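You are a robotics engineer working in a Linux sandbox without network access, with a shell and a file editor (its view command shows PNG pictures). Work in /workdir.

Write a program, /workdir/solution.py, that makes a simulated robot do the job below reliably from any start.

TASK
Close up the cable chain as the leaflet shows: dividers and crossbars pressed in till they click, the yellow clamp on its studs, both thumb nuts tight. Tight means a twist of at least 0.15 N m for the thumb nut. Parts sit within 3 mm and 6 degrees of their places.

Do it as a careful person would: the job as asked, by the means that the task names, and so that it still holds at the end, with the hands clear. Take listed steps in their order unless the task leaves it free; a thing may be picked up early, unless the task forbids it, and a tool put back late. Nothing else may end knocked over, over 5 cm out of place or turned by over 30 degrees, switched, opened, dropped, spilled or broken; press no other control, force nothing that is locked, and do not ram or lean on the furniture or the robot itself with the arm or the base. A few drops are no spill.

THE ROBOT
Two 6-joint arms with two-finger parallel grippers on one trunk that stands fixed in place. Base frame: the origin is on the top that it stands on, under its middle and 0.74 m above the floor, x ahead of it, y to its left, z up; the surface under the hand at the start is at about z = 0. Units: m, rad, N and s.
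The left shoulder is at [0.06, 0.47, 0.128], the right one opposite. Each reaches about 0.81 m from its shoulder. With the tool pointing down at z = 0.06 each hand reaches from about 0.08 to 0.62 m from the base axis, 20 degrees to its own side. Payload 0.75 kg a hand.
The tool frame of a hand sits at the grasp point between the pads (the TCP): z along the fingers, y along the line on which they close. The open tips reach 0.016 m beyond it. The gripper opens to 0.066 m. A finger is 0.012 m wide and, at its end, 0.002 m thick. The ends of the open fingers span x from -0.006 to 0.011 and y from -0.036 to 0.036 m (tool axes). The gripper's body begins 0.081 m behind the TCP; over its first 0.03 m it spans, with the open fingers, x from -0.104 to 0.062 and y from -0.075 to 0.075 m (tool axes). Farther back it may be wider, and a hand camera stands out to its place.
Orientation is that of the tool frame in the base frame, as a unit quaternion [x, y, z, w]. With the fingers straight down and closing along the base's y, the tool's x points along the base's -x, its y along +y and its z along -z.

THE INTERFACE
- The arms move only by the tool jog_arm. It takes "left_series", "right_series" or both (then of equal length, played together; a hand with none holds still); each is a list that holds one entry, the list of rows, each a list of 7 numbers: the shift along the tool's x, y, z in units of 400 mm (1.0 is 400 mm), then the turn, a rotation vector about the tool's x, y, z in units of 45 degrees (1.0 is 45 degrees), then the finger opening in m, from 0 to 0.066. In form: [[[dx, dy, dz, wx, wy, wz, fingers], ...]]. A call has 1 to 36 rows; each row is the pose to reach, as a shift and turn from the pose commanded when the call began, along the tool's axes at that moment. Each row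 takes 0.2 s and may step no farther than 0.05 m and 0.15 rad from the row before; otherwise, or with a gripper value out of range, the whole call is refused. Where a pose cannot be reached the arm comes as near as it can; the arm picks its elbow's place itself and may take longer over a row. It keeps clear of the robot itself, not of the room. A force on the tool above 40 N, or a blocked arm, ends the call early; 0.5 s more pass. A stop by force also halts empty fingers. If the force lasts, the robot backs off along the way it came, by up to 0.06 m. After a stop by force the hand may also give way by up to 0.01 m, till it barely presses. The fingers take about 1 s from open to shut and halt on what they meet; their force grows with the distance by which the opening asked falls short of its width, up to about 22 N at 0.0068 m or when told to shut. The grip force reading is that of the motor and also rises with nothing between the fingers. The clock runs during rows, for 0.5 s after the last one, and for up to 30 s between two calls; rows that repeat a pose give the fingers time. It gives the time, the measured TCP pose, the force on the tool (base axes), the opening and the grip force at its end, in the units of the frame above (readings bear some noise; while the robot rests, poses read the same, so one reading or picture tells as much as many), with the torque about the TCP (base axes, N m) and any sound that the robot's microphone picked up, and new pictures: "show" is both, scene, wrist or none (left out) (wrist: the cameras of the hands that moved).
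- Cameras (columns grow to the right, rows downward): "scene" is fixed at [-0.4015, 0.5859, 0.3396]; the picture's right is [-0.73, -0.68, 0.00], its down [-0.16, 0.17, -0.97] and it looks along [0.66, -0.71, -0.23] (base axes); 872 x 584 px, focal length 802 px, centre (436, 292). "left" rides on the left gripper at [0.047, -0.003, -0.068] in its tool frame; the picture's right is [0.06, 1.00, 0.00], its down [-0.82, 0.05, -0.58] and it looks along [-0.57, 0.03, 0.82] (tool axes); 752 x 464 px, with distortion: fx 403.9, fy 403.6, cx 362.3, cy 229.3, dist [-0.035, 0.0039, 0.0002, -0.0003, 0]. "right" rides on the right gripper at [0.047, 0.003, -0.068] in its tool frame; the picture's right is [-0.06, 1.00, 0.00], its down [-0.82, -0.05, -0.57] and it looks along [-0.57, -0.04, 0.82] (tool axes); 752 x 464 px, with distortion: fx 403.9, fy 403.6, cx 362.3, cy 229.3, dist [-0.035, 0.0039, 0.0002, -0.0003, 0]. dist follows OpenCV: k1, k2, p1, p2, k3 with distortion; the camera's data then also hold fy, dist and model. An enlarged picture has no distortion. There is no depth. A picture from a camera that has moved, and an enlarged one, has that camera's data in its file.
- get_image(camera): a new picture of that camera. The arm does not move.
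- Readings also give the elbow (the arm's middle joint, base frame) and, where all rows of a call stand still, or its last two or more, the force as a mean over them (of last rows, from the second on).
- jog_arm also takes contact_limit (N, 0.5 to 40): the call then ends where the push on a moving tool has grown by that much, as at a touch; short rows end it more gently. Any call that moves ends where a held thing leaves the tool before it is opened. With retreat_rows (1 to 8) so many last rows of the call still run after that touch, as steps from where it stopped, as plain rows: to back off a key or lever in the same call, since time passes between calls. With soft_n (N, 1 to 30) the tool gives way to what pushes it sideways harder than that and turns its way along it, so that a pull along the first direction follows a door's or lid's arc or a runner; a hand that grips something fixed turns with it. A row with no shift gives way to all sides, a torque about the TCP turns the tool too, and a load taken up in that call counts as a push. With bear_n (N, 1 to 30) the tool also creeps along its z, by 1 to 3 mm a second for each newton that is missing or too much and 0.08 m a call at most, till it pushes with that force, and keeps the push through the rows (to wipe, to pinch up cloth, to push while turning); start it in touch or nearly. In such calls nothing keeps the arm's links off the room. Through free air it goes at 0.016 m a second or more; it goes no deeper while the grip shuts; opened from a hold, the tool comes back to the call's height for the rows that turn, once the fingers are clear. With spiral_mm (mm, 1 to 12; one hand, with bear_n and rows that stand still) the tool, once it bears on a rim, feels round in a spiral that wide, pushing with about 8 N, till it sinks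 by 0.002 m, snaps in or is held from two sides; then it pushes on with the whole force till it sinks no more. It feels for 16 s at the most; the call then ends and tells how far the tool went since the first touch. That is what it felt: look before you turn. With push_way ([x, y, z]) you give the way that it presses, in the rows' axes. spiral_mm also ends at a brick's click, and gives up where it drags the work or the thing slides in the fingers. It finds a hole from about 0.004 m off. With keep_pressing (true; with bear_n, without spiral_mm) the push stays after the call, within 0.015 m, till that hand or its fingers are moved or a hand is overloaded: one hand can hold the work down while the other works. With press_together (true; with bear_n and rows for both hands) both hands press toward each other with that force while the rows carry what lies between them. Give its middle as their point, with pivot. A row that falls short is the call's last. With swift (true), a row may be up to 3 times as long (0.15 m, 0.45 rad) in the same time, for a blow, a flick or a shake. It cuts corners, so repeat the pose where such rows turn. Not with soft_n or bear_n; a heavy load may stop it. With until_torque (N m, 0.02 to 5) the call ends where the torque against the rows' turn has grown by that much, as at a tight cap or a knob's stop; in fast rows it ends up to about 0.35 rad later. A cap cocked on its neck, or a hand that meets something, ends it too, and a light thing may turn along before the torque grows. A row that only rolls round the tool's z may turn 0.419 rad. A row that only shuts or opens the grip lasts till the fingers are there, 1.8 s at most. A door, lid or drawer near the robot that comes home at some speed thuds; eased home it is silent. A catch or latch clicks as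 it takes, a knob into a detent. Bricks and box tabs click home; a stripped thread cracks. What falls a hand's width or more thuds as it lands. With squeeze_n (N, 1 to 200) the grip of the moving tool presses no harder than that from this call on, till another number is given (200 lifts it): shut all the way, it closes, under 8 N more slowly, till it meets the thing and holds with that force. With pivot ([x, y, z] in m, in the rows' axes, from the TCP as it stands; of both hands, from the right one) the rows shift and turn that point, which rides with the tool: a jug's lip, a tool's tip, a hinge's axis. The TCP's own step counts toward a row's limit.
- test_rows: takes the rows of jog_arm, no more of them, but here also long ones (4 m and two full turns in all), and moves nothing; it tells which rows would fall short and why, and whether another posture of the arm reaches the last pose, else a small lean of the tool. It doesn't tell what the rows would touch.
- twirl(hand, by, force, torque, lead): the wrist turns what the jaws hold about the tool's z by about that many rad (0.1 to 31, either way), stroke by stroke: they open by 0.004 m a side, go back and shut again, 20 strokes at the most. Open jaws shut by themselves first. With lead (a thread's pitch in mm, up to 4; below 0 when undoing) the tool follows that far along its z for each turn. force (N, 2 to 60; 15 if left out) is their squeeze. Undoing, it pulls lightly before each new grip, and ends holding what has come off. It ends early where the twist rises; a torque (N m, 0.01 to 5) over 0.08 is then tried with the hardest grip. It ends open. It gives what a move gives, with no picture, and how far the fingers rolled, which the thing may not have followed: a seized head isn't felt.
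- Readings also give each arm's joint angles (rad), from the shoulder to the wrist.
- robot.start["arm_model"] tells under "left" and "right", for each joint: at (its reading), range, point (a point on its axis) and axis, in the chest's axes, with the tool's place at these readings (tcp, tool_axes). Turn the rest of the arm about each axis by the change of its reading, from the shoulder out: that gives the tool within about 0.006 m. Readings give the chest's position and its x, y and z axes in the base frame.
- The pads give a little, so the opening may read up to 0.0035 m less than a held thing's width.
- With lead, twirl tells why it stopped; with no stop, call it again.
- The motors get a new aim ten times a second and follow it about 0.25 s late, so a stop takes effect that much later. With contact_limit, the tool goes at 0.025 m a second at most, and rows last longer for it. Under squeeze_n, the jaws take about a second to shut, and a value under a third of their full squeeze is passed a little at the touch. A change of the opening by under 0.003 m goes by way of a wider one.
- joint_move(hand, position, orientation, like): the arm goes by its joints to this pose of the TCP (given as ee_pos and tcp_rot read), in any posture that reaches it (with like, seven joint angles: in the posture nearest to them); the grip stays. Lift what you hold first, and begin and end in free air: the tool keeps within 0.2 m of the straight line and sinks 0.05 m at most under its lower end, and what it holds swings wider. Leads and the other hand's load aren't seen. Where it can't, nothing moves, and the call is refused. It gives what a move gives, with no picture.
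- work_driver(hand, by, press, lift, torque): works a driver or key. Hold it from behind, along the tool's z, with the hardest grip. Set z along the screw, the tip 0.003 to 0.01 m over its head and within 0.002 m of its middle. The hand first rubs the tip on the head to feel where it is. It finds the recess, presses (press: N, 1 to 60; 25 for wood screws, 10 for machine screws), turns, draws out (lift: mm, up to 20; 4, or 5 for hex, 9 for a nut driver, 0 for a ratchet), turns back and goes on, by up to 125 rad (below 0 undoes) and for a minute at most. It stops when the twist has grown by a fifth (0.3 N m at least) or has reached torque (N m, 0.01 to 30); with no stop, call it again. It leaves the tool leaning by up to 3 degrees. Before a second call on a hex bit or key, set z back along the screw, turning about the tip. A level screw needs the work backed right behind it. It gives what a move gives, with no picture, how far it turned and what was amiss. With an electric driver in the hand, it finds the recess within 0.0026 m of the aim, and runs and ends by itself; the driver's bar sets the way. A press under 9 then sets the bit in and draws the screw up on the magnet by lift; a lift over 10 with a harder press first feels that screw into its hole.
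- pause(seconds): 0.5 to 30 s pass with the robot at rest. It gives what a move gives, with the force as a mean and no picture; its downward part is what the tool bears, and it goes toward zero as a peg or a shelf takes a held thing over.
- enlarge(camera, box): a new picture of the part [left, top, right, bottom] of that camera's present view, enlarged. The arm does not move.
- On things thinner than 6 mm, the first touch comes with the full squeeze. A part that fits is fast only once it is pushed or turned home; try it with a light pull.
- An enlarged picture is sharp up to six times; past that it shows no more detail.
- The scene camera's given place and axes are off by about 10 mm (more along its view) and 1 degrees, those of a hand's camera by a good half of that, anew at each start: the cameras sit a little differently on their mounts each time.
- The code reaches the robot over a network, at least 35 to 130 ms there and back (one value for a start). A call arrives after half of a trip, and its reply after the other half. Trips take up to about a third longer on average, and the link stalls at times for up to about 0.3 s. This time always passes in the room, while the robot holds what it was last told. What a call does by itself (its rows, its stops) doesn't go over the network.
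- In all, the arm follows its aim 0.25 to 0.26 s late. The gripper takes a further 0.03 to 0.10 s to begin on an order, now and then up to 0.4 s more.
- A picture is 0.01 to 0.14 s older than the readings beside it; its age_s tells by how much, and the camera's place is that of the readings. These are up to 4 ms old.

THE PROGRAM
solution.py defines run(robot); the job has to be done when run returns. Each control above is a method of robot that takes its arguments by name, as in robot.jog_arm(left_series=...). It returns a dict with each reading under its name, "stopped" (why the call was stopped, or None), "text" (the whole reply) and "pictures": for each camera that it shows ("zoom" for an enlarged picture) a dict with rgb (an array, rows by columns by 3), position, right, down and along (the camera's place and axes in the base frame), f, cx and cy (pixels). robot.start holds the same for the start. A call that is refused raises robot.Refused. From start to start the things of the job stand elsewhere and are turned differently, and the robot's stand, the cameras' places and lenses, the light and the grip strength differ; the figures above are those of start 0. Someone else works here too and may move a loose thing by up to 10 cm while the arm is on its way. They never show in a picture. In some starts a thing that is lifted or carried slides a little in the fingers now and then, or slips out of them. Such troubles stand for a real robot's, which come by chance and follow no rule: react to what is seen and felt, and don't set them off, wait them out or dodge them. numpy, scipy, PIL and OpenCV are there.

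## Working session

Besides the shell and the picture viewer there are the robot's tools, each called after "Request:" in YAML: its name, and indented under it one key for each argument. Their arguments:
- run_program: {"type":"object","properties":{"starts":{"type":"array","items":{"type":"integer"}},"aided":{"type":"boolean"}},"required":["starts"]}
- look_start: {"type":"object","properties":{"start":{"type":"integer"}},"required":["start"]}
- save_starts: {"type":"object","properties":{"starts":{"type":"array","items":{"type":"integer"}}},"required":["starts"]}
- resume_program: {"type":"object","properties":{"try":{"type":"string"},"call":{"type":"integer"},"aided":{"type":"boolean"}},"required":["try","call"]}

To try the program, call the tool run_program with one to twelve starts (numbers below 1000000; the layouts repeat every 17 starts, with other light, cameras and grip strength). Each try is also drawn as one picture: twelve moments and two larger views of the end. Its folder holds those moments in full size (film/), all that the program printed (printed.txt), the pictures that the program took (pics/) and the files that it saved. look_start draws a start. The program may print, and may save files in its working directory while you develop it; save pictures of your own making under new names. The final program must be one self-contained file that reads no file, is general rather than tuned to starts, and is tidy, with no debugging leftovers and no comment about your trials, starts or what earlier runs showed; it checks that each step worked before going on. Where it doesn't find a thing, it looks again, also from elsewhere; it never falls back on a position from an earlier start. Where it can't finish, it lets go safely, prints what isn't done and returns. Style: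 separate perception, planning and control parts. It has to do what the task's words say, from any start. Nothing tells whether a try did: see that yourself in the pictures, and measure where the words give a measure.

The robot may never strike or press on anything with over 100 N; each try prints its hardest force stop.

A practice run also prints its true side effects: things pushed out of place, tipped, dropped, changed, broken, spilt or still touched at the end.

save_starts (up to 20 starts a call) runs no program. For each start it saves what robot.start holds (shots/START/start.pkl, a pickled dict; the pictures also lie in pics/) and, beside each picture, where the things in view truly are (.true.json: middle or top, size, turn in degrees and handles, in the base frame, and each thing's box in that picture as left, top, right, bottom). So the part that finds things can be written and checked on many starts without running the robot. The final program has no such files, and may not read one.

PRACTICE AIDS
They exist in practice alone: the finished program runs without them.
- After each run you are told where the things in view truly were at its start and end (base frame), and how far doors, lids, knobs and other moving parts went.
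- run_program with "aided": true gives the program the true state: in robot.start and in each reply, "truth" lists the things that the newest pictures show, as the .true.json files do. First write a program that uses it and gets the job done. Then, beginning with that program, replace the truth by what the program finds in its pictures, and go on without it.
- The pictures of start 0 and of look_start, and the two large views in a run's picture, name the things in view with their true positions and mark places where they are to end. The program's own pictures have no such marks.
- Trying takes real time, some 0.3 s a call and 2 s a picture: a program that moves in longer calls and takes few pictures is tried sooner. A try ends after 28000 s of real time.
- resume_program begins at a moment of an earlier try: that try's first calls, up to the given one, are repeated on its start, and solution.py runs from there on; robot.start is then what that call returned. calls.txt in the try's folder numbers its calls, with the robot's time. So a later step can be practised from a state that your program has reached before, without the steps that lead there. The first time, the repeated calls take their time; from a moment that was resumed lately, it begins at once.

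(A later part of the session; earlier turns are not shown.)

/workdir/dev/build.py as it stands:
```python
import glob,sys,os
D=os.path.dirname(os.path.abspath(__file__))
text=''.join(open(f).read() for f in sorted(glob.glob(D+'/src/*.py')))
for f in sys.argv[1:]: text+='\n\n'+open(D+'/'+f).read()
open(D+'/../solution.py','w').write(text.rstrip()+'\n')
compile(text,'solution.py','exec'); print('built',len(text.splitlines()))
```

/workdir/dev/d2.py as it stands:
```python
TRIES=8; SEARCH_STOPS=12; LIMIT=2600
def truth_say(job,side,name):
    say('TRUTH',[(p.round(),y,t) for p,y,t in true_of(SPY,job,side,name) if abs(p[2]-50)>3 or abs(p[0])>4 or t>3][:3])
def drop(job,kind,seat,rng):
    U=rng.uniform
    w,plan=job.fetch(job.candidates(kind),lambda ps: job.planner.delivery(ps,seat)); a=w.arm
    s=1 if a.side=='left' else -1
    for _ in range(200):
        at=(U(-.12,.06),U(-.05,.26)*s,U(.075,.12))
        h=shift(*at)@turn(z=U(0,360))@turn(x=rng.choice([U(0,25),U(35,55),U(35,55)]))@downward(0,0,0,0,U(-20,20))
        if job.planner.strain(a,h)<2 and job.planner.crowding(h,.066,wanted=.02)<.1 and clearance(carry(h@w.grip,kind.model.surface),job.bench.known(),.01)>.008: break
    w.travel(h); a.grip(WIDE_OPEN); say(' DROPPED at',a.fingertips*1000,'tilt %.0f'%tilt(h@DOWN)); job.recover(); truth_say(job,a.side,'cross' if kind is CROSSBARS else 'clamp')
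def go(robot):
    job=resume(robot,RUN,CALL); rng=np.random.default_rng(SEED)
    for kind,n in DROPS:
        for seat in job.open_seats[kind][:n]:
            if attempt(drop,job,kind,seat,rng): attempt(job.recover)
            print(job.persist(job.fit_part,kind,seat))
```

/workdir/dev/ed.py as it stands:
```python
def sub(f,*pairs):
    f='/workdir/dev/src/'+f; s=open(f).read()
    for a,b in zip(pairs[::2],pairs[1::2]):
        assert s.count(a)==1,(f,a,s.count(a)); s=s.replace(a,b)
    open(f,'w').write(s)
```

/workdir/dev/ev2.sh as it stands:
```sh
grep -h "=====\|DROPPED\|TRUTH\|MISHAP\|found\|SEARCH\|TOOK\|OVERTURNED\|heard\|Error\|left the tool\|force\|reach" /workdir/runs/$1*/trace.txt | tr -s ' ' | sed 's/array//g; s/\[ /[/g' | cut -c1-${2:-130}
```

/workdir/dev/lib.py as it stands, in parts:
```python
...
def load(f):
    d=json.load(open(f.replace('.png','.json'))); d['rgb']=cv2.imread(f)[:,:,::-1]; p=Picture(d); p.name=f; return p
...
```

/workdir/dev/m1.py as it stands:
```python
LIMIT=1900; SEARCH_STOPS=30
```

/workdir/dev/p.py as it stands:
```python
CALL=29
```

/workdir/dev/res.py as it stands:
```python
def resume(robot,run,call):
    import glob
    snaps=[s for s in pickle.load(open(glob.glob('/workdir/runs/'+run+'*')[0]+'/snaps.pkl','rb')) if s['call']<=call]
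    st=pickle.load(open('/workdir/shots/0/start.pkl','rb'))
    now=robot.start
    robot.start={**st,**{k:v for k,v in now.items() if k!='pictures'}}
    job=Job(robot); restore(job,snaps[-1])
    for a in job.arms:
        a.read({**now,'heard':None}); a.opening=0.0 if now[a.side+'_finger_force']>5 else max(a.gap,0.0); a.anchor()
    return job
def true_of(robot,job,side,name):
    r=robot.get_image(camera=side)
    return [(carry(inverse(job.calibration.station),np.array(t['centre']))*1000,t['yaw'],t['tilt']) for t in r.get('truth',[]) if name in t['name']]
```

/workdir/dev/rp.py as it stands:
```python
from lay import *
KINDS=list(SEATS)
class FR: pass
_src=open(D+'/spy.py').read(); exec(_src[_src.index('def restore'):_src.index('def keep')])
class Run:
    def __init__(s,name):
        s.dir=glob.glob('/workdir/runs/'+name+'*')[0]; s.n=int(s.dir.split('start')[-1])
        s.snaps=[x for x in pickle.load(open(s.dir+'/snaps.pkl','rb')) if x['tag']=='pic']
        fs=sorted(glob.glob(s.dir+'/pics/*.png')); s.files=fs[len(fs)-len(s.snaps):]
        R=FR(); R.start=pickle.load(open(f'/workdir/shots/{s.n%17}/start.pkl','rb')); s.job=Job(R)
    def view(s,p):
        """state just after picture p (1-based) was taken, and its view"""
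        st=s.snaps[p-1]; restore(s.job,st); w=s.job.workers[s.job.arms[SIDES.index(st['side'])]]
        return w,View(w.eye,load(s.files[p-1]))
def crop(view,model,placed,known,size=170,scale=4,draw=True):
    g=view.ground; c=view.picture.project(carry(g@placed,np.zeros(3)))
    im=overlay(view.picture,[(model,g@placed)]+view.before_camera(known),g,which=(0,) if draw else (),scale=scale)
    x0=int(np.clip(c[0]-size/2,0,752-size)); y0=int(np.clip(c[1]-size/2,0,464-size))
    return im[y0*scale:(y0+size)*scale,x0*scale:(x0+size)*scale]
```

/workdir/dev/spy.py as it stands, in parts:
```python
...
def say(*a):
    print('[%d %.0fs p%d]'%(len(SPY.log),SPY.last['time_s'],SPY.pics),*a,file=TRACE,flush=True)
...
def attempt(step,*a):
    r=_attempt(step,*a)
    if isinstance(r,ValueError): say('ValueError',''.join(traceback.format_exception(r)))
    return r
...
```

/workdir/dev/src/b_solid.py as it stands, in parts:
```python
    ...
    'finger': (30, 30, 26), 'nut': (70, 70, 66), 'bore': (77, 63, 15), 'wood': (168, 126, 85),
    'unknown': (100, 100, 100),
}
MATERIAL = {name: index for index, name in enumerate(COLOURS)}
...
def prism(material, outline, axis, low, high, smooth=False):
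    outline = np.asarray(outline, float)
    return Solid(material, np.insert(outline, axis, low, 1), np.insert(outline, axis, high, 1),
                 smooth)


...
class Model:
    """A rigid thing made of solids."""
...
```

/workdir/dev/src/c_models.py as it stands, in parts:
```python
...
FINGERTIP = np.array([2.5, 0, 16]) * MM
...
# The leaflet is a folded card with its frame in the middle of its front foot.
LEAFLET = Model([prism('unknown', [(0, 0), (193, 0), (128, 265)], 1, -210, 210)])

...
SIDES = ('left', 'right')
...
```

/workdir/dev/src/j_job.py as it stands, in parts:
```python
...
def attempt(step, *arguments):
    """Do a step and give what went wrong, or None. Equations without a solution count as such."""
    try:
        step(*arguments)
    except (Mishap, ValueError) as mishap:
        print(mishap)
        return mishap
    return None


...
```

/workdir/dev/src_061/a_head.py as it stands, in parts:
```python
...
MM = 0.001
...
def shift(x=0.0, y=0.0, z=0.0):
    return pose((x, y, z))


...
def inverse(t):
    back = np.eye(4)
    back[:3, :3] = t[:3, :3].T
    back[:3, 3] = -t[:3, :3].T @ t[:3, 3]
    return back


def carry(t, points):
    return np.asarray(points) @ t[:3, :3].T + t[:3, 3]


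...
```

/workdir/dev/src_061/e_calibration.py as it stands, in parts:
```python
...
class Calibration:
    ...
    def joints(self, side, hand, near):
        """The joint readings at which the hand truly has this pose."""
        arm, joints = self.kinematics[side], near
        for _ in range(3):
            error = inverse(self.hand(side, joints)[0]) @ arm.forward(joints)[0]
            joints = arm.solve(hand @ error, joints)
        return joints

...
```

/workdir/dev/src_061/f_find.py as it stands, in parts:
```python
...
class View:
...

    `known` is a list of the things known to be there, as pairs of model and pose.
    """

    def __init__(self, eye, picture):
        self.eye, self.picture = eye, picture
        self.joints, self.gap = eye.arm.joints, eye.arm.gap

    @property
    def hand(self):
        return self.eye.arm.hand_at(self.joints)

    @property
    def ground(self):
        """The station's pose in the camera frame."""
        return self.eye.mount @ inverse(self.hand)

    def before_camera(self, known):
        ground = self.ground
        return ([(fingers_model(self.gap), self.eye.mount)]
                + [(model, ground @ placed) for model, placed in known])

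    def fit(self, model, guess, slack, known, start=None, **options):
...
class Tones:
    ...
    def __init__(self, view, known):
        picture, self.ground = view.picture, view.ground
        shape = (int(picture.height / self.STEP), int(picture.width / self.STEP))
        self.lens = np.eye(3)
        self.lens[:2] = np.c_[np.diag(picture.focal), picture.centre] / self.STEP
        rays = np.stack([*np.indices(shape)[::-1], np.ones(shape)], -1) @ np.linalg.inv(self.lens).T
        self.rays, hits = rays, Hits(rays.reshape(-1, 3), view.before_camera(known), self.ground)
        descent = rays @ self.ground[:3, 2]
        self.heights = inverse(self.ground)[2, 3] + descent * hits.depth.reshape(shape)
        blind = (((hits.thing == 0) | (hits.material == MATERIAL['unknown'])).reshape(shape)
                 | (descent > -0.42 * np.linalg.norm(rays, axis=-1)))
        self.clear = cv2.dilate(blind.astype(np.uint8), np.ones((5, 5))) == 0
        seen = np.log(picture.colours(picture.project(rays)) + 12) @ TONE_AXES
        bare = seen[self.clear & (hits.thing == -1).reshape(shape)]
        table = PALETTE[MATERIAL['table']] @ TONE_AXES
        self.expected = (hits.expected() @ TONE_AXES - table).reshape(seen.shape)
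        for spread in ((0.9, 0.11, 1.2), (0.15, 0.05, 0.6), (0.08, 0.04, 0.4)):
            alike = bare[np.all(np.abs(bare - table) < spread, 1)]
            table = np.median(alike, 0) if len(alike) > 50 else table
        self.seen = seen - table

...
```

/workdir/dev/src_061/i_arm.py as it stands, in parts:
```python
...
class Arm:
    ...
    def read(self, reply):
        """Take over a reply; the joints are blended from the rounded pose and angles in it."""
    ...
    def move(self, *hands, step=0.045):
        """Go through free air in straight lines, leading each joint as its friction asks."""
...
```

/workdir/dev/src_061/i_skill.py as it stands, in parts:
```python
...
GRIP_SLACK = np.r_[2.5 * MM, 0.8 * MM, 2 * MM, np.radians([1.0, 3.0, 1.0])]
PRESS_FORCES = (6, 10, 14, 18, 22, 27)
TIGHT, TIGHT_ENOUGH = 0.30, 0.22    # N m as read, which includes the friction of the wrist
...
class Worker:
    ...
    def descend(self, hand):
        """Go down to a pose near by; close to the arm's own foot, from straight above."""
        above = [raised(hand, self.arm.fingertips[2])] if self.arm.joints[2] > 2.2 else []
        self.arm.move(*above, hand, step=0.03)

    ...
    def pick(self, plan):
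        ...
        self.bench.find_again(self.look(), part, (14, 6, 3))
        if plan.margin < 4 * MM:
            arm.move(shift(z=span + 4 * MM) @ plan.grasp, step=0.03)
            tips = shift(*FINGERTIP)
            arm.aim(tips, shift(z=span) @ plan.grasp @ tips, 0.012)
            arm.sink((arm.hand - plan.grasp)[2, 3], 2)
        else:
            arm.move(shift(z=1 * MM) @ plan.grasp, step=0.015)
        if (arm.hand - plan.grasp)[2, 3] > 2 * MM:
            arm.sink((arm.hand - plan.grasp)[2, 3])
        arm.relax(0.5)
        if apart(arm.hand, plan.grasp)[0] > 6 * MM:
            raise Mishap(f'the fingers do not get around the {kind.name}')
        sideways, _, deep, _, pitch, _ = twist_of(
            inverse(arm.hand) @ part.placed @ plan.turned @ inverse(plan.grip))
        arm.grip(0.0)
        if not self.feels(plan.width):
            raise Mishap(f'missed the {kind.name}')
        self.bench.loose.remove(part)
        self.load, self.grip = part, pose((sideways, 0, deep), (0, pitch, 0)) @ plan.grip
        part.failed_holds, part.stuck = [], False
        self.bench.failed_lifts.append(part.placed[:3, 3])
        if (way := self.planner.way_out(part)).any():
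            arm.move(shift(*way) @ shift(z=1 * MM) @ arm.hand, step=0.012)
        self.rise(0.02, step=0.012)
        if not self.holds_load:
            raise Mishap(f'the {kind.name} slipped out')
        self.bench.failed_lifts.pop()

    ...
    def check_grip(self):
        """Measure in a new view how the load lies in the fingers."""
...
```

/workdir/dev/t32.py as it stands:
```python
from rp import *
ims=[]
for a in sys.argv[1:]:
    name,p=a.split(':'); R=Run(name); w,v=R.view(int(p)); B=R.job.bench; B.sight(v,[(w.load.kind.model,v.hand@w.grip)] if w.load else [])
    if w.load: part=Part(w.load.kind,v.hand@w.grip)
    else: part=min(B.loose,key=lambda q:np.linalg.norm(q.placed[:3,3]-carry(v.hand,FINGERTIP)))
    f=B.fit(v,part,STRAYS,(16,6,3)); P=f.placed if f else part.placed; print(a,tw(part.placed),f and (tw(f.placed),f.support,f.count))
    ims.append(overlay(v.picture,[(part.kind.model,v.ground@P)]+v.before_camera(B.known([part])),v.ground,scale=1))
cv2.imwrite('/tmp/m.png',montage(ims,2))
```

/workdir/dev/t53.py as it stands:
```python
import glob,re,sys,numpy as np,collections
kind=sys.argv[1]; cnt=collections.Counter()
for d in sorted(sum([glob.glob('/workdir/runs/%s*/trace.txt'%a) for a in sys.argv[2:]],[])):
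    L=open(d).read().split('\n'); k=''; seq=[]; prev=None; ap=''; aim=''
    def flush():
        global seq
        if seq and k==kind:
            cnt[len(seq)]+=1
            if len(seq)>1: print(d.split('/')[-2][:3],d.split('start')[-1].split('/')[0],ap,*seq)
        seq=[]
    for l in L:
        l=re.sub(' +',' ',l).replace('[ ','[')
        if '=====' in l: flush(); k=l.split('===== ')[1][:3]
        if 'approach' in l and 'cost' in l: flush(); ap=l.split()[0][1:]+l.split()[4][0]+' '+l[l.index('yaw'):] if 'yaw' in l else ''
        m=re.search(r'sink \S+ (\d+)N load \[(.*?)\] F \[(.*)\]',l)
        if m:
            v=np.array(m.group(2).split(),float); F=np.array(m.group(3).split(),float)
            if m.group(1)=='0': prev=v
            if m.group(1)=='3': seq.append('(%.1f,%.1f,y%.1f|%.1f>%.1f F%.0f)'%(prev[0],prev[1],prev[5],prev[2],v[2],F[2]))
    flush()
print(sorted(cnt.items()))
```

```bash
cd /workdir/dev; cat > _e.py <<'E'
from ed import sub
sub('b_solid.py',"""    'unknown': (100, 100, 100),
""","""    'paper': (360, 355, 325), 'unknown': (100, 100, 100),
""")
sub('c_models.py',"LEAFLET = Model([prism('unknown',","LEAFLET = Model([prism('paper',")
sub('f_find.py',"""        blind = (((hits.thing == 0) | (hits.material == MATERIAL['unknown'])).reshape(shape)
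""","""        mottled = np.isin(hits.material, (MATERIAL['paper'], MATERIAL['unknown']))
        blind = (((hits.thing == 0) | mottled).reshape(shape)
""")
sub('i_arm.py','''    @property
    def lag(self):''','''    @property
    def folded(self):
        """Whether the hand is close to the arm's own foot, where the arm hardly gives way."""
        return self.joints[2] > 2.2

    @property
    def lag(self):''')
sub('i_skill.py',"if self.arm.joints[2] > 2.2 else []","if self.arm.folded else []",
"""        if (arm.hand - plan.grasp)[2, 3] > 2 * MM:
""","""        if (arm.hand - plan.grasp)[2, 3] > 2 * MM and not arm.folded:
""","""            arm.move(shift(*way) @ shift(z=1 * MM) @ arm.hand, step=0.012)
""","""            eased = shift(z=3 * MM) @ arm.hand
            arm.move(eased, shift(*way) @ eased, step=0.012)
""")
E
python3 _e.py; cat > t57.py <<'E'
from rp import *
import copy
PAPER=MATERIAL['paper']
for name in sys.argv[1:]:
    R=Run(name)
    for p,st in enumerate(R.snaps,1):
        k=SIDES.index(st['side'])
        if st['workers'][k][1] not in (1,2): continue
        res=[]
        for m in (MATERIAL['unknown'],PAPER):
            w,v=R.view(p); B=R.job.bench; LEAFLET.solids[0].material=m
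            if abs((v.hand@w.grip)[0,3])>.02 or (v.hand@w.grip)[2,3]>.07: break
            w.eye.shoot=lambda: v; w.arm.gap=v.gap
            fits=[]; f0=B.fit; B.fit=lambda *a,**k: fits.append(f0(*a,**k)) or fits[-1]
            try: w.check_grip()
            except Mishap as e: pass
            del B.fit
            f=fits[-1]; res.append((f.placed,f.support,f.count,np.sqrt(f.doubt[1,1])*1000) if f else None)
        if len(res)==2 and (None in res or abs(res[0][2]-res[1][2])>3):
            print(name,p,w.load.kind.name,'hold %.0f'%(carry(inverse(w.grip),FINGERTIP)[1]*1000),*[r and '%s %.2f %d sd %.2f |'%((r[0][:3,3]*1000).round(1),*r[1:]) for r in res])
E
python3 t57.py 062_start239 062_start234 062_start237 & python3 t57.py 062_start242 049_start218 049_start222 046_start215; wait
```

```text
062_start239 50 crossbar hold 22 [   1.3 -150.3   62.4] 0.83 232 sd 0.04 | [   1.2 -150.4   62. ] 0.87 286 sd 0.04 |
062_start239 51 crossbar hold 22 [   0.5 -150.8   62.9] 0.90 234 sd 0.04 | [   0.4 -150.9   62.5] 0.85 291 sd 0.03 |
062_start239 52 crossbar hold 21 [   0.6 -150.4   64.4] 0.77 241 sd 0.04 | [  -0.1 -150.5   64. ] 0.84 293 sd 0.04 |
062_start239 53 crossbar hold 21 [   1.  -150.7   63.5] 0.89 236 sd 0.13 | [  -0.2 -150.8   63.1] 0.86 263 sd 0.35 |
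062_start239 58 crossbar hold 26 [  1.  -88.8  60.7] 0.79 180 sd 0.13 | [  1.  -88.8  60.7] 0.67 185 sd 0.13 |
062_start239 62 crossbar hold 24 [  1.2 -31.1  67.2] 0.98 269 sd 0.05 | [  1.1 -31.1  66.5] 0.85 291 sd 0.06 |
062_start239 67 crossbar hold 24 [-0.2 29.8 63.1] 1.00 266 sd 0.04 | [-0.3 29.9 62.5] 0.96 298 sd 0.04 |
062_start239 72 crossbar hold 2 [ 0.1 92.5 63.6] 1.00 198 sd 2.50 | [-2.8 92.5 63.5] 0.99 237 sd 0.38 |
062_start239 73 crossbar hold 4 [-1.4 90.6 60.9] 0.97 195 sd 2.50 | [-2.4 90.6 60.9] 0.81 218 sd 0.48 |
062_start239 74 crossbar hold 2 [-2.5 90.9 61.8] 0.98 197 sd 2.57 | [-5.4 90.9 61.9] 1.00 236 sd 0.42 |
062_start239 75 crossbar hold 2 [-0.2 90.7 62.3] 1.00 187 sd 2.63 | [-3.1 90.7 62.4] 0.99 222 sd 0.44 |
062_start239 76 crossbar hold 2 [-1.1 91.  62.6] 1.00 185 sd 2.70 | [-3.6 91.  62.7] 0.87 218 sd 0.53 |
062_start239 77 crossbar hold 1 [ 0.2 89.9 63.1] 1.00 175 sd 2.76 | [-2.8 89.9 63.2] 0.96 214 sd 0.51 |
062_start239 82 crossbar hold 24 [ 0.3 89.5 62.9] 1.00 262 sd 0.04 | [ 0.3 89.6 62.2] 0.96 293 sd 0.04 |
062_start234 44 crossbar hold 24 [  -0.1 -150.4   61.8] 0.97 309 sd 0.03 | [  -0.2 -150.4   61.2] 0.91 332 sd 0.04 |
062_start234 49 crossbar hold 23 [ -0.8 -90.2  60.3] 0.83 217 sd 0.08 | [ -1.  -90.2  60. ] 0.79 240 sd 0.08 |
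062_start234 50 crossbar hold 23 [  0.4 -89.6  63. ] 0.79 198 sd 0.09 | [  0.2 -89.6  62.8] 0.76 228 sd 0.09 |
062_start234 51 crossbar hold 23 [ -0.2 -90.5  62.3] 0.79 198 sd 0.09 | [ -0.3 -90.5  62. ] 0.76 226 sd 0.09 |
062_start234 56 crossbar hold 25 [ -0.2 -29.7  62.1] 0.93 269 sd 0.03 | [ -0.3 -29.7  61.8] 0.92 299 sd 0.04 |
062_start234 60 crossbar hold 24 [-0.  29.4 63.1] 0.96 301 sd 0.03 | [-0.1 29.4 62.6] 0.86 314 sd 0.03 |
062_start234 69 crossbar hold 24 [ 0.3 90.  62.3] 0.95 310 sd 0.03 | [ 0.3 90.  62.1] 0.95 340 sd 0.03 |
062_start237 43 crossbar hold 22 [   2.4 -149.4   63.1] 0.91 204 sd 0.05 | [   2.3 -149.4   63. ] 0.93 254 sd 0.05 |
062_start237 67 crossbar hold 23 [ 0.8 90.  65.4] 0.88 196 sd 0.05 | [ 0.8 90.  65.2] 0.80 236 sd 0.05 |
062_start242 45 crossbar hold 25 [  -0.1 -149.2   63.6] 0.94 278 sd 0.04 | [  -0.1 -149.2   63.5] 0.93 313 sd 0.04 |
062_start242 50 crossbar hold 25 [ -0.8 -88.7  58.5] 0.80 204 sd 0.08 | [ -0.9 -88.7  58.3] 0.82 231 sd 0.08 |
062_start242 51 crossbar hold 25 [ -0.6 -89.4  59.7] 0.82 203 sd 0.08 | [ -0.7 -89.4  59.6] 0.83 235 sd 0.08 |
062_start242 52 crossbar hold 25 [ -0.3 -88.7  59.1] 0.79 198 sd 0.09 | [ -0.4 -88.7  59. ] 0.81 236 sd 0.08 |
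062_start242 53 crossbar hold 25 [  0.4 -89.6  63.1] 0.82 202 sd 0.08 | [  0.3 -89.6  63. ] 0.85 252 sd 0.08 |
062_start242 54 crossbar hold 25 [ -0.3 -89.6  60.5] 0.82 214 sd 0.08 | [ -0.3 -89.6  60.4] 0.84 249 sd 0.07 |
062_start242 55 crossbar hold 25 [ -0.5 -88.6  61. ] 0.81 204 sd 0.09 | [ -0.6 -88.6  60.9] 0.84 243 sd 0.08 |
062_start242 60 crossbar hold 24 [ -1.5 -29.3  63.3] 0.91 285 sd 0.03 | [ -1.6 -29.3  62.9] 0.90 311 sd 0.03 |
062_start242 65 crossbar hold 23 [-0.6 30.1 61.6] 0.91 277 sd 0.03 | [-0.6 30.1 61.7] 0.90 302 sd 0.03 |
049_start218 41 crossbar hold 24 [   0.4 -149.2   64.8] 0.84 204 sd 0.08 | [   0.4 -149.2   64.8] 0.75 220 sd 0.08 |
049_start218 42 crossbar hold 24 [  -0.2 -148.2   63.1] 0.84 196 sd 0.09 | [  -0.2 -148.2   63. ] 0.78 215 sd 0.09 |
049_start218 43 crossbar hold 24 [  -0.8 -149.5   63.1] 0.85 207 sd 0.09 | [  -0.8 -149.6   63. ] 0.76 223 sd 0.09 |
049_start218 60 crossbar hold 25 [  0.5 -29.8  62.2] 0.98 304 sd 0.03 | [  0.4 -29.8  61.9] 0.92 323 sd 0.04 |
049_start218 65 crossbar hold 24 [ 1.2 30.1 61.5] 0.78 215 sd 0.06 | [ 1.1 30.1 61.5] 0.83 262 sd 0.05 |
049_start218 69 crossbar hold 25 [ 0.2 91.7 61.9] 0.95 322 sd 0.02 | [ 0.1 91.7 61.5] 0.93 362 sd 0.02 |
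049_start218 74 clamp hold -28 [  -1.1 -216.5   59. ] 0.82 296 sd 0.05 | [  -1.1 -216.6   59. ] 0.88 355 sd 0.05 |
049_start222 43 crossbar hold 25 [   0.4 -151.1   63.9] 0.90 270 sd 0.03 | [   0.4 -151.1   63.6] 0.90 314 sd 0.03 |
049_start222 44 crossbar hold 25 [   0.2 -149.5   58.9] 0.90 296 sd 0.02 | [   0.2 -149.6   58.7] 0.91 336 sd 0.03 |
049_start222 52 crossbar hold 24 [ -1.2 -91.6  66.1] 0.82 201 sd 0.08 | [ -1.2 -91.5  66.1] 0.70 211 sd 0.08 |
049_start222 57 crossbar hold 25 [  0.9 -28.5  63.4] 0.93 274 sd 0.03 | [  0.9 -28.4  62.6] 0.93 310 sd 0.03 |
049_start222 62 crossbar hold 21 [-0.3 29.7 64.4] 0.95 257 sd 0.05 | [-1.8 29.7 64.2] 0.84 269 sd 0.06 |
049_start222 68 crossbar hold 6 [ 5.6 91.3 69.1] 0.83 232 sd 3.09 | [ 4.1 91.4 68.4] 0.93 302 sd 0.07 |
046_start215 45 crossbar hold 23 [   0.3 -150.9   62.9] 0.98 302 sd 0.04 | [   0.2 -150.9   62.7] 0.95 331 sd 0.04 |
046_start215 60 crossbar hold 24 [ -0.3 -29.4  61.8] 0.83 207 sd 0.09 | [ -0.3 -29.4  61.7] 0.73 215 sd 0.09 |
046_start215 64 crossbar hold 24 [ 3.2 29.5 61.3] 0.95 288 sd 0.04 | [ 3.1 29.4 61. ] 0.93 315 sd 0.04 |
046_start215 68 crossbar hold 23 [-0.4 90.5 63.9] 0.99 309 sd 0.03 | [-0.5 90.5 63.5] 0.95 331 sd 0.04 |
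046_start215 69 crossbar hold 23 [ 1.3 90.6 64.5] 1.00 307 sd 0.03 | [ 1.2 90.6 64.1] 0.92 325 sd 0.04 |
046_start215 73 clamp hold -30 [   0.7 -214.8   63. ] 0.86 301 sd 0.06 | [   0.7 -214.7   63. ] 0.90 374 sd 0.05 |
```

```bash
cd /workdir/dev; grep -n "p49\]\|p50\]\|p51\]\|p52\]\|p53\]\|p54\]\|p55\]" /workdir/runs/062_start242/trace.txt | grep -v "move" | tr -s ' ' | cut -c1-150; python3 t53.py cro 062; python3 t32.py 062_start242:50 062_start242:53 062_start234:49 049_start218:42
```

```text
266:[237 332s p49] sight 0.85 596 [-1.3 -0.8 0.6]
267:[237 332s p49] fit crossbar 0.65 142 at [ -1.3 -91.2 96. ] change [-0.2 -0.4 0.3 -0.2 0.2 -0.4]
269:[239 334s p50] sight 0.77 575 [-0. 0. 0.]
270:[239 334s p50] fit crossbar 0.80 204 at [ -0.8 -88.7 58.5] change [ 0.1 -0.6 -0.2 0.4 -0.5 0.1]
272:[242 337s p50] aim 2 calls [-0.2 -0.1 0.3]
273:[243 338s p50] sink 11.1 0N load [-0.2 -0.6 7. 1. 0.7 0.3] F [-0.3 -2.4 2.5]
274:[244 339s p50] sink 3.0 3N load [-0.1 -0.6 6. 1. 0.6 0.3] F [-2.7 5.6 6.7]
275:[245 340s p50] sink 3.0 3N load [ 0.2 -0.6 4.4 1.1 0.6 0.2] F [ 2. -6.9 10.8]
276:[246 341s p50] sink 3.0 3N load [ 0.6 -0.3 4.2 1.4 0.4 0.1] F [ 1.9 -7.6 11.2]
278:[248 342s p51] sight 0.80 645 [0.1 0.1 0.2]
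279:[248 342s p51] fit crossbar 0.82 203 at [ -0.6 -89.4 59.7] change [ 0.1 0.1 -0.8 1.2 0.4 0.3]
280:[250 344s p51] aim 2 calls [-0.4 0.3 0.1]
281:[251 345s p51] sink 3.0 0N load [-0.6 0.6 8.1 -0.3 1.6 0.3] F [-2. 3.1 3.5]
282:[252 346s p51] sink 3.0 3N load [-0.6 0.4 7.6 -0.2 1.6 0.1] F [ 0.7 -2.9 5.4]
284:[254 347s p52] sight 0.79 620 [ 0. -0. -0.1]
285:[254 347s p52] fit crossbar 0.79 197 at [ -0.3 -88.7 59.1] change [ 0. -0.1 -0. -0.1 -0.1 -0. ]
286:[256 349s p52] aim 2 calls [-0. 0.5 -0.1]
287:[257 350s p52] sink 1.9 0N load [ 0.7 0.9 6.6 0.4 0.1 -0.1] F [ 0.2 -1.2 3.5]
288:[258 351s p52] sink 3.0 3N load [ 0.9 0.2 5.8 0.3 0.1 -0.2] F [ 1.7 -5.9 6.9]
290:[260 352s p53] sight 0.83 662 [-0.1 0. -0.1]
291:[260 352s p53] fit crossbar 0.82 202 at [ 0.4 -89.6 63.1] change [-0. 0.1 0. 0.1 0.3 0. ]
292:[263 355s p53] aim 3 calls [ 0.4 -0.3 0.3]
293:[264 356s p53] sink 8.0 0N load [-0.5 -0.4 7.5 0.1 0.6 0.2] F [-3.9 10.6 2.1]
294:[265 357s p53] sink 3.0 3N load [-0.5 -0.4 7.5 0.1 0.6 0.2] F [-6.3 16.5 4. ]
296:[267 358s p54] sight 0.82 644 [-0. -0.2 0.4]
297:[267 358s p54] fit crossbar 0.82 214 at [ -0.3 -89.6 60.5] change [ 0. -0. -0. 0.1 -0.1 0. ]
298:[267 358s p54] aim 0 calls [-0.4 -0.2 -0.1]
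299:[268 359s p54] sink 5.7 0N load [-0.6 0.8 8.4 0.9 0.5 -0.2] F [-6.8 16.5 -1.1]
300:[269 360s p54] sink 3.0 3N load [-0.6 0.8 8.3 1. 0.5 -0.2] F [-2.1 6.7 5.3]
302:[271 362s p55] sight 0.79 644 [-0. 0. -0.3]
303:[271 362s p55] fit crossbar 0.81 204 at [ -0.5 -88.6 61. ] change [ 0. -0. -0.1 0.3 0. -0. ]
304:[272 363s p55] aim 1 calls [ 0.2 0.3 -0.1]
305:[273 364s p55] sink 7.2 0N load [-0. -0.8 7.6 -0.2 0.3 -0.1] F [-1.8 6.6 0.9]
306:[274 365s p55] sink 3.0 3N load [-0.1 0.2 3.3 0.2 0.4 -0.1] F [-1.9 4.4 1.9]
307:[275 366s p55] sink 2.3 3N load [-0.3 -0.1 1. 0.4 0.5 -0.1] F [-5.6 15.4 1. ]
308:[275 366s p55] release
310:[278 369s p55] inspect
062 234 217l yaw -94>0 lean -20 (-0.7,0.3,y-0.2|6.8>5.7 F5) (-0.7,0.3,y-0.2|6.8>5.6 F8) (-0.1,0.7,y0.1|7.9>6.5 F7) (-0.1,0.7,y0.1|7.9>6.3 F8) (0.7,0.8,y-0.2|6.6>1.4 F2)
062 237 228l yaw -91>180 lean 0 (-0.4,0.0,y0.2|4.6>3.5 F15) (-0.4,0.0,y0.2|4.6>2.0 F8)
062 237 374l yaw 90>0 lean -20 (-0.1,0.1,y0.2|5.8>3.2 F5) (-0.1,0.1,y0.2|5.8>1.7 F4)
062 239 212r yaw 1>0 lean 0 (1.1,0.0,y-0.1|8.6>6.9 F6) (1.1,0.0,y-0.1|8.6>6.3 F6) (0.8,-0.0,y-0.1|7.0>5.4 F6) (0.8,-0.0,y-0.1|7.0>3.9 F6) (0.8,-0.0,y-0.1|7.0>3.8 F11) (1.5,0.2,y0.2|7.5>6.2 F5) (1.5,0.2,y0.2|7.5>4.2 F3) (1.5,0.2,y0.2|7.5>4.0 F8) (-0.9,-0.2,y0.3|8.7>7.0 F4) (-0.9,-0.2,y0.3|8.7>4.8 F4) (-0.9,-0.2,y0.3|8.7>2.7 F6)
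062 239 272l yaw -116>0 lean -20 (0.1,0.7,y0.0|6.2>3.9 F5) (0.1,0.7,y0.0|6.2>0.2 F7)
062 239 329l yaw 90>0 lean 0 (-0.4,0.2,y-0.0|6.4>4.9 F4) (-0.4,0.2,y-0.0|6.4>2.8 F3)
062 239 360l yaw -76>0 lean 0 (0.3,0.2,y-0.3|7.7>7.0 F5) (-1.0,0.6,y-0.3|6.3>5.4 F5) (-1.0,0.6,y-0.3|6.3>5.0 F7) (1.4,0.1,y-0.2|8.5>7.1 F7) (1.4,0.1,y-0.2|8.5>5.0 F2) (1.4,0.1,y-0.2|8.5>4.8 F6) (-1.1,0.3,y-0.4|6.0>5.0 F11) (-1.1,0.3,y-0.4|6.0>5.0 F9) (-0.3,0.6,y-0.2|6.4>5.1 F6) (-0.3,0.6,y-0.2|6.4>4.6 F7) (0.6,-1.0,y0.3|8.8>5.9 F5) (0.6,-1.0,y0.3|8.8>4.8 F7) (0.6,-1.0,y0.3|8.8>4.6 F11)
062 242 226l yaw -92>0 lean -20 (-0.2,-0.6,y0.3|7.0>6.0 F7) (-0.2,-0.6,y0.3|7.0>4.4 F11) (-0.2,-0.6,y0.3|7.0>4.2 F11) (-0.6,0.6,y0.3|8.1>7.6 F5) (0.7,0.9,y-0.1|6.6>5.8 F7) (-0.5,-0.4,y0.2|7.5>7.5 F4) (-0.6,0.8,y-0.2|8.4>8.3 F5) (-0.0,-0.8,y-0.1|7.6>3.3 F2) (-0.0,-0.8,y-0.1|7.6>1.0 F1)
062 242 289l yaw -100>0 lean 0 (-0.7,-0.3,y0.2|8.5>6.4 F4) (-0.7,-0.3,y0.2|8.5>4.6 F5) (-0.7,-0.3,y0.2|8.5>2.6 F4)
062 242 320l yaw 90>0 lean 0 (0.1,0.1,y-0.1|6.7>3.6 F4) (0.1,0.1,y-0.1|6.7>1.4 F5)
062 242 352l yaw -79>0 lean 10 (0.6,-0.3,y-0.1|8.7>8.0 F8) (-1.1,0.3,y0.1|4.8>1.9 F4)
[(1, 10), (2, 6), (3, 1), (5, 1), (9, 1), (11, 1), (13, 1)]
062_start242:50 [ -1.37 -88.84  58.7    0.51  -0.19  90.11] (array([ -0.88, -88.71,  58.29,   1.77,  -0.34,  90.21]), np.float64(0.8216689469652381), np.int64(232))
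062_start242:53 [  0.42 -89.63  63.09   0.36   0.01  90.12] (array([  0.33, -89.62,  62.98,   0.55,   0.31,  90.16]), np.float64(0.8492792129241409), np.int64(245))
062_start234:49 [ -1.36 -90.49  61.63   0.     0.47  90.13] (array([ -1.  , -90.19,  59.98,   2.21,   2.6 ,  90.46]), np.float64(0.8047245398249785), np.int64(243))
049_start218:42 [  -0.22 -148.28   63.94   -0.07    0.15   90.02] (array([  -0.22, -148.17,   62.99,    1.72,    2.14,   90.25]), np.float64(0.7729981469947009), np.int64(212))
```

View /tmp/m.png

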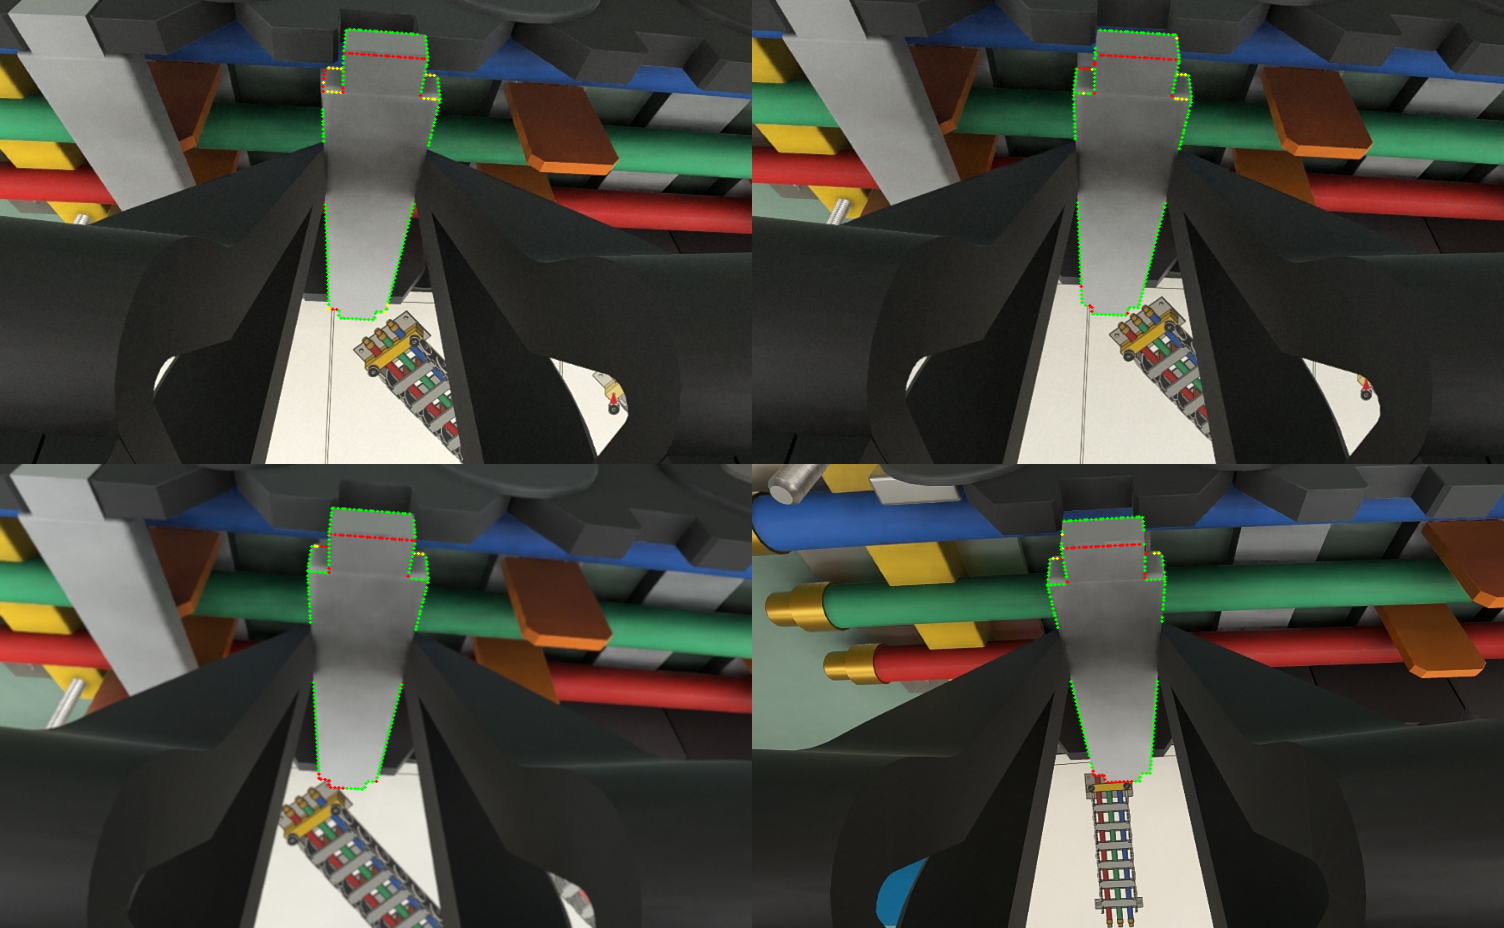

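```bash
cd /workdir/dev; echo "RUN,CALL,SEED,DROPS='049_start218',146,1,[(CROSSBARS,5),(CLAMPS,1)]" > p.py; python3 build.py spy.py res.py d2.py p.py
```

```text
built 2591
```

Request:
resume_program:
  try: "049_start218"
  call: 146
  aided: true

```text
start 218: the program ran to its end; ended at 1184 s after 577 calls; force stops 2, the hardest at 40 N; side effects: none; picture: runs/063_start218/film.png
truly, at the start (base frame, m): hose clamp middle [0.135, -0.265, 0.009], turned -175.0 degrees; hose divider middle [0.255, 0.035, 0.026], turned 0.0 degrees; hose divider middle [0.255, -0.009, 0.026], turned 0.0 degrees; hose divider middle [0.255, -0.053, 0.026], turned 0.0 degrees; hose divider middle [0.255, -0.097, 0.026], turned 0.0 degrees; hose divider middle [0.255, -0.141, 0.026], turned 0.0 degrees; hose divider middle [0.255, -0.185, 0.026], turned 0.0 degrees; crossbar middle [0.218, 0.173, 0.004], turned 27.0 degrees; crossbar middle [0.298, 0.258, 0.012], turned 0.0 degrees; crossbar middle [0.35, 0.252, 0.012], turned 1.0 degrees; crossbar middle [0.402, 0.258, 0.012], turned -1.0 degrees; crossbar middle [0.539, 0.203, 0.004], turned 14.0 degrees; thumb nut middle [0.374, -0.464, 0.008], turned 135.0 degrees; thumb nut middle [0.178, -0.124, 0.008], turned 106.0 degrees; cable chain leaflet middle [0.634, -0.1, 0.133], turned -84.0 degrees
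truly, at the end (base frame, m): hose clamp middle [0.405, -0.29, 0.025], turned 90.0 degrees; hose divider middle [0.422, 0.015, 0.023], turned -90.0 degrees; hose divider middle [0.388, 0.015, 0.023], turned 90.0 degrees; hose divider middle [0.388, -0.225, 0.023], turned -90.0 degrees; hose divider middle [0.422, -0.105, 0.023], turned 90.0 degrees; hose divider middle [0.388, -0.105, 0.023], turned -90.0 degrees; hose divider middle [0.422, -0.225, 0.023], turned -90.0 degrees; crossbar middle [0.405, -0.225, 0.05], turned -90.0 degrees; crossbar middle [0.405, -0.045, 0.05], turned -90.0 degrees; crossbar middle [0.405, -0.105, 0.05], turned -90.0 degrees; crossbar middle [0.405, -0.165, 0.05], turned -90.0 degrees; crossbar middle [0.405, 0.015, 0.05], turned 90.0 degrees; thumb nut middle [0.374, -0.464, 0.008], turned 135.0 degrees; thumb nut middle [0.178, -0.124, 0.008], turned 106.0 degrees; cable chain leaflet middle [0.634, -0.1, 0.133], turned -84.0 degrees
True
True
True
right arm stopped in row 2 (right hand): the force on the tool passed its limit at 40 N (the readings are from after the stop); the commanded pose is now the measured one
the crossbar does not go home
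True
left arm stopped in row 2 (left hand): the force on the tool passed its limit at 40 N (the readings are from after the stop); the commanded pose is now the measured one
the crossbar does not go home
True
right arm stopped in row 9 (right hand): the held thing left the tool; the commanded pose is now the measured one
True
calls 577 pics 88 cpu 88
```

```bash
cd /workdir/dev; ./ev2.sh 063
```

```text
[13 270s p2] DROPPED at [-26.6 -243.8 85.2] tilt 8
[18 274s p3] TRUTH [(([-7., -248., 29.]), -134.0, 2), (([-116., 336., 12.]), 0.0, 0), (([-64., 330., 12.]), 1.0, 0)]
[18 274s p3] ===== crossbar [0. -150. 50.]
[18 274s p3] SEARCH crossbar [-26.6 -243.8 85.2]
[20 281s p4] found crossbar [-5.8 -251.9 28. -1.1 1.1 46.3] tilt 2
[47 313s p9] ! heard: snap
[59 344s p11] DROPPED at [-114.4 182.6 98.1] tilt 43
[63 347s p12] TRUTH [(([-116., 336., 12.]), 0.0, 0), (([-64., 330., 11.]), 1.0, 0), (([-140., 204., 4.]), 172.0, 0)]
[63 347s p12] ===== crossbar [0. -90. 50.]
[63 347s p12] SEARCH crossbar [-114.4 182.6 98.1]
[66 358s p13] found crossbar [-132.9 201.8 4.2 0.3 -1.1 -7.9] tilt 1
[101 406s p19] ! heard: snap
[113 437s p21] DROPPED at [-8.9 234.4 77.5] tilt 48
[118 440s p22] TRUTH [(([-45., 254., 3.]), -102.0, 180), (([-62., 331., 11.]), 2.0, 0)]
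[118 440s p22] ===== crossbar [0. -30. 50.]
[118 440s p22] SEARCH crossbar [-8.9 234.4 77.5]
[121 457s p23] found crossbar [-37.4 250.5 2.5 -1. 1.5 78.2] tilt 2
[163 523s p31] ! heard: snap
[180 554s p33] DROPPED at [-72.4 210.5 99.7] tilt 52
[184 557s p34] TRUTH [(([-81., 234., 3.]), 101.0, 180)]
[184 557s p34] ===== crossbar [0. 30. 50.]
[184 557s p34] SEARCH crossbar [-72.4 210.5 99.7]
[187 573s p35] found crossbar [-73.8 231.1 2.8 -1. -0.3 -78.9] tilt 1
[249 660s p42] ! stopped in row 2 (right hand): the force on the tool passed its limit at 40 N (the reading None
[250 661s p42] MISHAP right arm stopped in row 2 (right hand): the force on the tool passed its limit at 40 N (the readings are fr
[254 665s p42] ===== crossbar [0. 30. 50.]
[292 708s p45] MISHAP the crossbar does not go home
[296 712s p45] ===== crossbar [0. 30. 50.]
[296 712s p45] approach right cost 0.0 margin 6 final False part [-0.1 29.6 49.6] hold [-0. 34. 3.] OVERTURNED
[309 743s p47] TOOK OVER gap 20.9 20.9 [-0.9 -3.9 -0.4 0.6 -0.1 0.3] [1.1 0.1 2.3 2.5 0.9 -1.2] [0.9 0.2 2.2 2.3 1. -1. ]
[344 802s p53] ! heard: snap | stops so far: 1, the hardest at 40 N
[357 829s p55] DROPPED at [23.8 248.5 78.5] tilt 47
[362 832s p56] TRUTH [(([-5., 34., 49.]), -90.0, 0), (([-4., -26., 49.]), -90.0, 0), (([-1., 264., 2.]), 100.0, 180)]
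[362 832s p56] ===== crossbar [0. 90. 50.]
[362 832s p56] SEARCH crossbar [23.8 248.5 78.5]
[365 848s p57] found crossbar [6.5 259.6 2.8 -0.8 -2.1 -80.4] tilt 2
[397 889s p62] ! stopped in row 2 (left hand): the force on the tool passed its limit at 40 N (the readings None
[398 890s p62] MISHAP left arm stopped in row 2 (left hand): the force on the tool passed its limit at 40 N (the readings are from
[402 894s p62] ===== crossbar [0. 90. 50.]
[439 935s p65] MISHAP the crossbar does not go home
[442 938s p65] ===== crossbar [0. 90. 50.]
[442 938s p65] approach left cost 0.0 margin 6 final False part [-1.3 90.4 50.4] hold [-0. -34. 3.] OVERTURNED
[456 970s p67] TOOK OVER gap 20.9 20.9 [-0.7 -0.7 -0. -0.1 -0.1 0.1] [1.1 0.1 2.3 2.5 0.9 -1.2] [0.9 0.2 2.2 2.3 1. 2.1]
[494 1030s p73] ! heard: snap | stops so far: 2, the hardest at 40 N
[508 1052s p75] DROPPED at [42.8 -205.7 112.6] tilt 15
[512 1055s p76] TRUTH [(([56., -264., 23.]), -157.0, 29)]
[512 1055s p76] ===== clamp [0. -215. 25.]
[512 1055s p76] SEARCH clamp [42.8 -205.7 112.6]
[515 1066s p77] found clamp [57.3 -269.5 24. 3.9 28.1 19.9] tilt 28
[524 1084s p79] ! stopped in row 9 (right hand): the held thing left the tool; the commanded pose is now the None
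[525 1085s p79] MISHAP right arm stopped in row 9 (right hand): the held thing left the tool; the commanded pose is now the measur
[528 1088s p79] ===== clamp [0. -215. 25.]
[528 1088s p79] SEARCH clamp [44.9 -283.6 98.6]
[530 1091s p80] found clamp [37.5 -308.6 12.2 97.5 -150.9 2.9] tilt 178
[530 1091s p80] approach right cost 0.0 margin 6 final False part [37.5 -308.6 12.2] hold [-0. -49. 3.] OVERTURNED
[544 1129s p82] TOOK OVER gap 23.3 23.3 [-0.4 -0. -0.1 -0. -0.2 -0.2] [1.2 0.1 2.3 2.6 1. -1.3] [1. 0.2 2.2 2.3 1. 2.1]
```

```bash
cd /workdir/runs; for f in 04[1-9]_*/trace.txt 06[2-3]_*/trace.txt; do awk -v f=${f%/*} '/=====/{k=$5} /heard: snap/{getline; if ($4=="sink") print k,$6}' $f; done | sort | uniq -c; grep -h "sink 1.0 2[27]N" 04[1-9]_*/trace.txt 06[2-3]_*/trace.txt | tr -s ' ' | cut -c1-140 | head -30
```

```text
      1 crossbar 0N
      9 crossbar 10N
      6 crossbar 3N
     64 crossbar 6N
     23 divider 10N
      1 divider 14N
     13 divider 3N
     87 divider 6N
[207 302s p45] sink 1.0 22N tips [ -0. -149.8 58.2] F [ 5.3 5.2 25.7]
[208 304s p45] sink 1.0 27N tips [ -0.1 -149.9 58. ] F [ 2.4 3.8 28.5]
[385 540s p77] sink 1.0 22N tips [-0.5 90.9 53.7] F [ 8.6 -9.3 28.9]
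[386 540s p77] sink 1.0 27N tips [-0.5 90.8 53.6] F [ 8.5 -9.4 32.8]
[397 552s p78] sink 1.0 22N tips [-37.8 90.9 53.7] F [ 2.5 -3.3 26. ]
[398 553s p78] sink 1.0 27N tips [-37.8 90.9 53.7] F [ 2.8 -2.6 28.4]
[410 566s p79] sink 1.0 22N tips [36.9 91.1 53.2] F [ 3.6 -3.6 27.5]
[411 567s p79] sink 1.0 27N tips [36.8 91.1 53.3] F [ 8.1 -9.3 36.6]
[220 622s p40] sink 1.0 22N tips [ 0.6 30.6 53.1] F [-7.7 -9.9 19.8]
[221 623s p40] sink 1.0 27N tips [ 0.6 30.6 53. ] F [ -8.9 -13.2 22.2]
[232 635s p41] sink 1.0 22N tips [-37.7 31.3 53.2] F [ 8.2 10.9 29.7]
[233 636s p41] sink 1.0 27N tips [-37.6 31.2 53.1] F [ 1.5 1.6 30.9]
[248 659s p42] sink 1.0 22N tips [38.3 28.8 52.7] F [ 7.4 8.2 28.4]
[263 676s p42] sink 1.0 22N tips [-1.4 28. 52.8] F [ 8.4 11.6 27.2]
[264 677s p42] sink 1.0 27N tips [-1.5 28. 52.7] F [ 9.6 11.6 32.2]
[275 690s p43] sink 1.0 22N tips [-37.9 29.4 53.6] F [ 5.6 7. 20.1]
[276 691s p43] sink 1.0 27N tips [-38.1 29.4 53.4] F [12.4 16.6 32.5]
[288 704s p44] sink 1.0 22N tips [36.4 30.7 52.8] F [12.9 13.9 30. ]
[289 705s p44] sink 1.0 27N tips [36.3 30.6 52.8] F [-4.7 -4.9 25.8]
[396 888s p62] sink 1.0 22N tips [ 0.9 91.2 54.8] F [ 10.6 -16.5 29.7]
[411 904s p62] sink 1.0 22N tips [-0. 89.1 54.9] F [-3.9 4.1 22.7]
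[412 905s p62] sink 1.0 27N tips [-0.1 89.2 55. ] F [-4.9 7.4 26.8]
[423 917s p63] sink 1.0 22N tips [-37.9 91.9 53.8] F [ 8.8 -13. 30.3]
[424 918s p63] sink 1.0 27N tips [-37.9 91.9 53.9] F [-3.1 4.1 27.4]
[435 931s p64] sink 1.0 22N tips [38.3 90.2 55.6] F [ 5.7 -8.9 23.4]
[436 932s p64] sink 1.0 27N tips [38.3 90.3 55.6] F [ 10.9 -18.1 32.9]
```

```bash
cd /workdir/dev; cat > _e.py <<'E'
from ed import sub
sub('i_skill.py',"PRESS_FORCES = (6, 10, 14, 18, 22, 27)","PRESS_FORCES = (6, 10, 14, 19)")
sub('j_job.py','''    """Do a step and give what went wrong, or None. Equations without a solution count as such."""
    try:
        step(*arguments)
    except (Mishap, ValueError) as mishap:
''','''    """Do a step and give what went wrong, or None.

    An unforeseen error counts as a mishap too, so that the arms are always left safe.
    """
    try:
        step(*arguments)
    except Exception as mishap:
''')
s=open('spy.py').read()
s=s.replace("    if isinstance(r,ValueError): say('ValueError',","    if r is not None and not isinstance(r,Mishap): say('Error',")
open('spy.py','w').write(s)
E
python3 _e.py; python3 build.py spy.py m1.py
```

```text
built 2559
```

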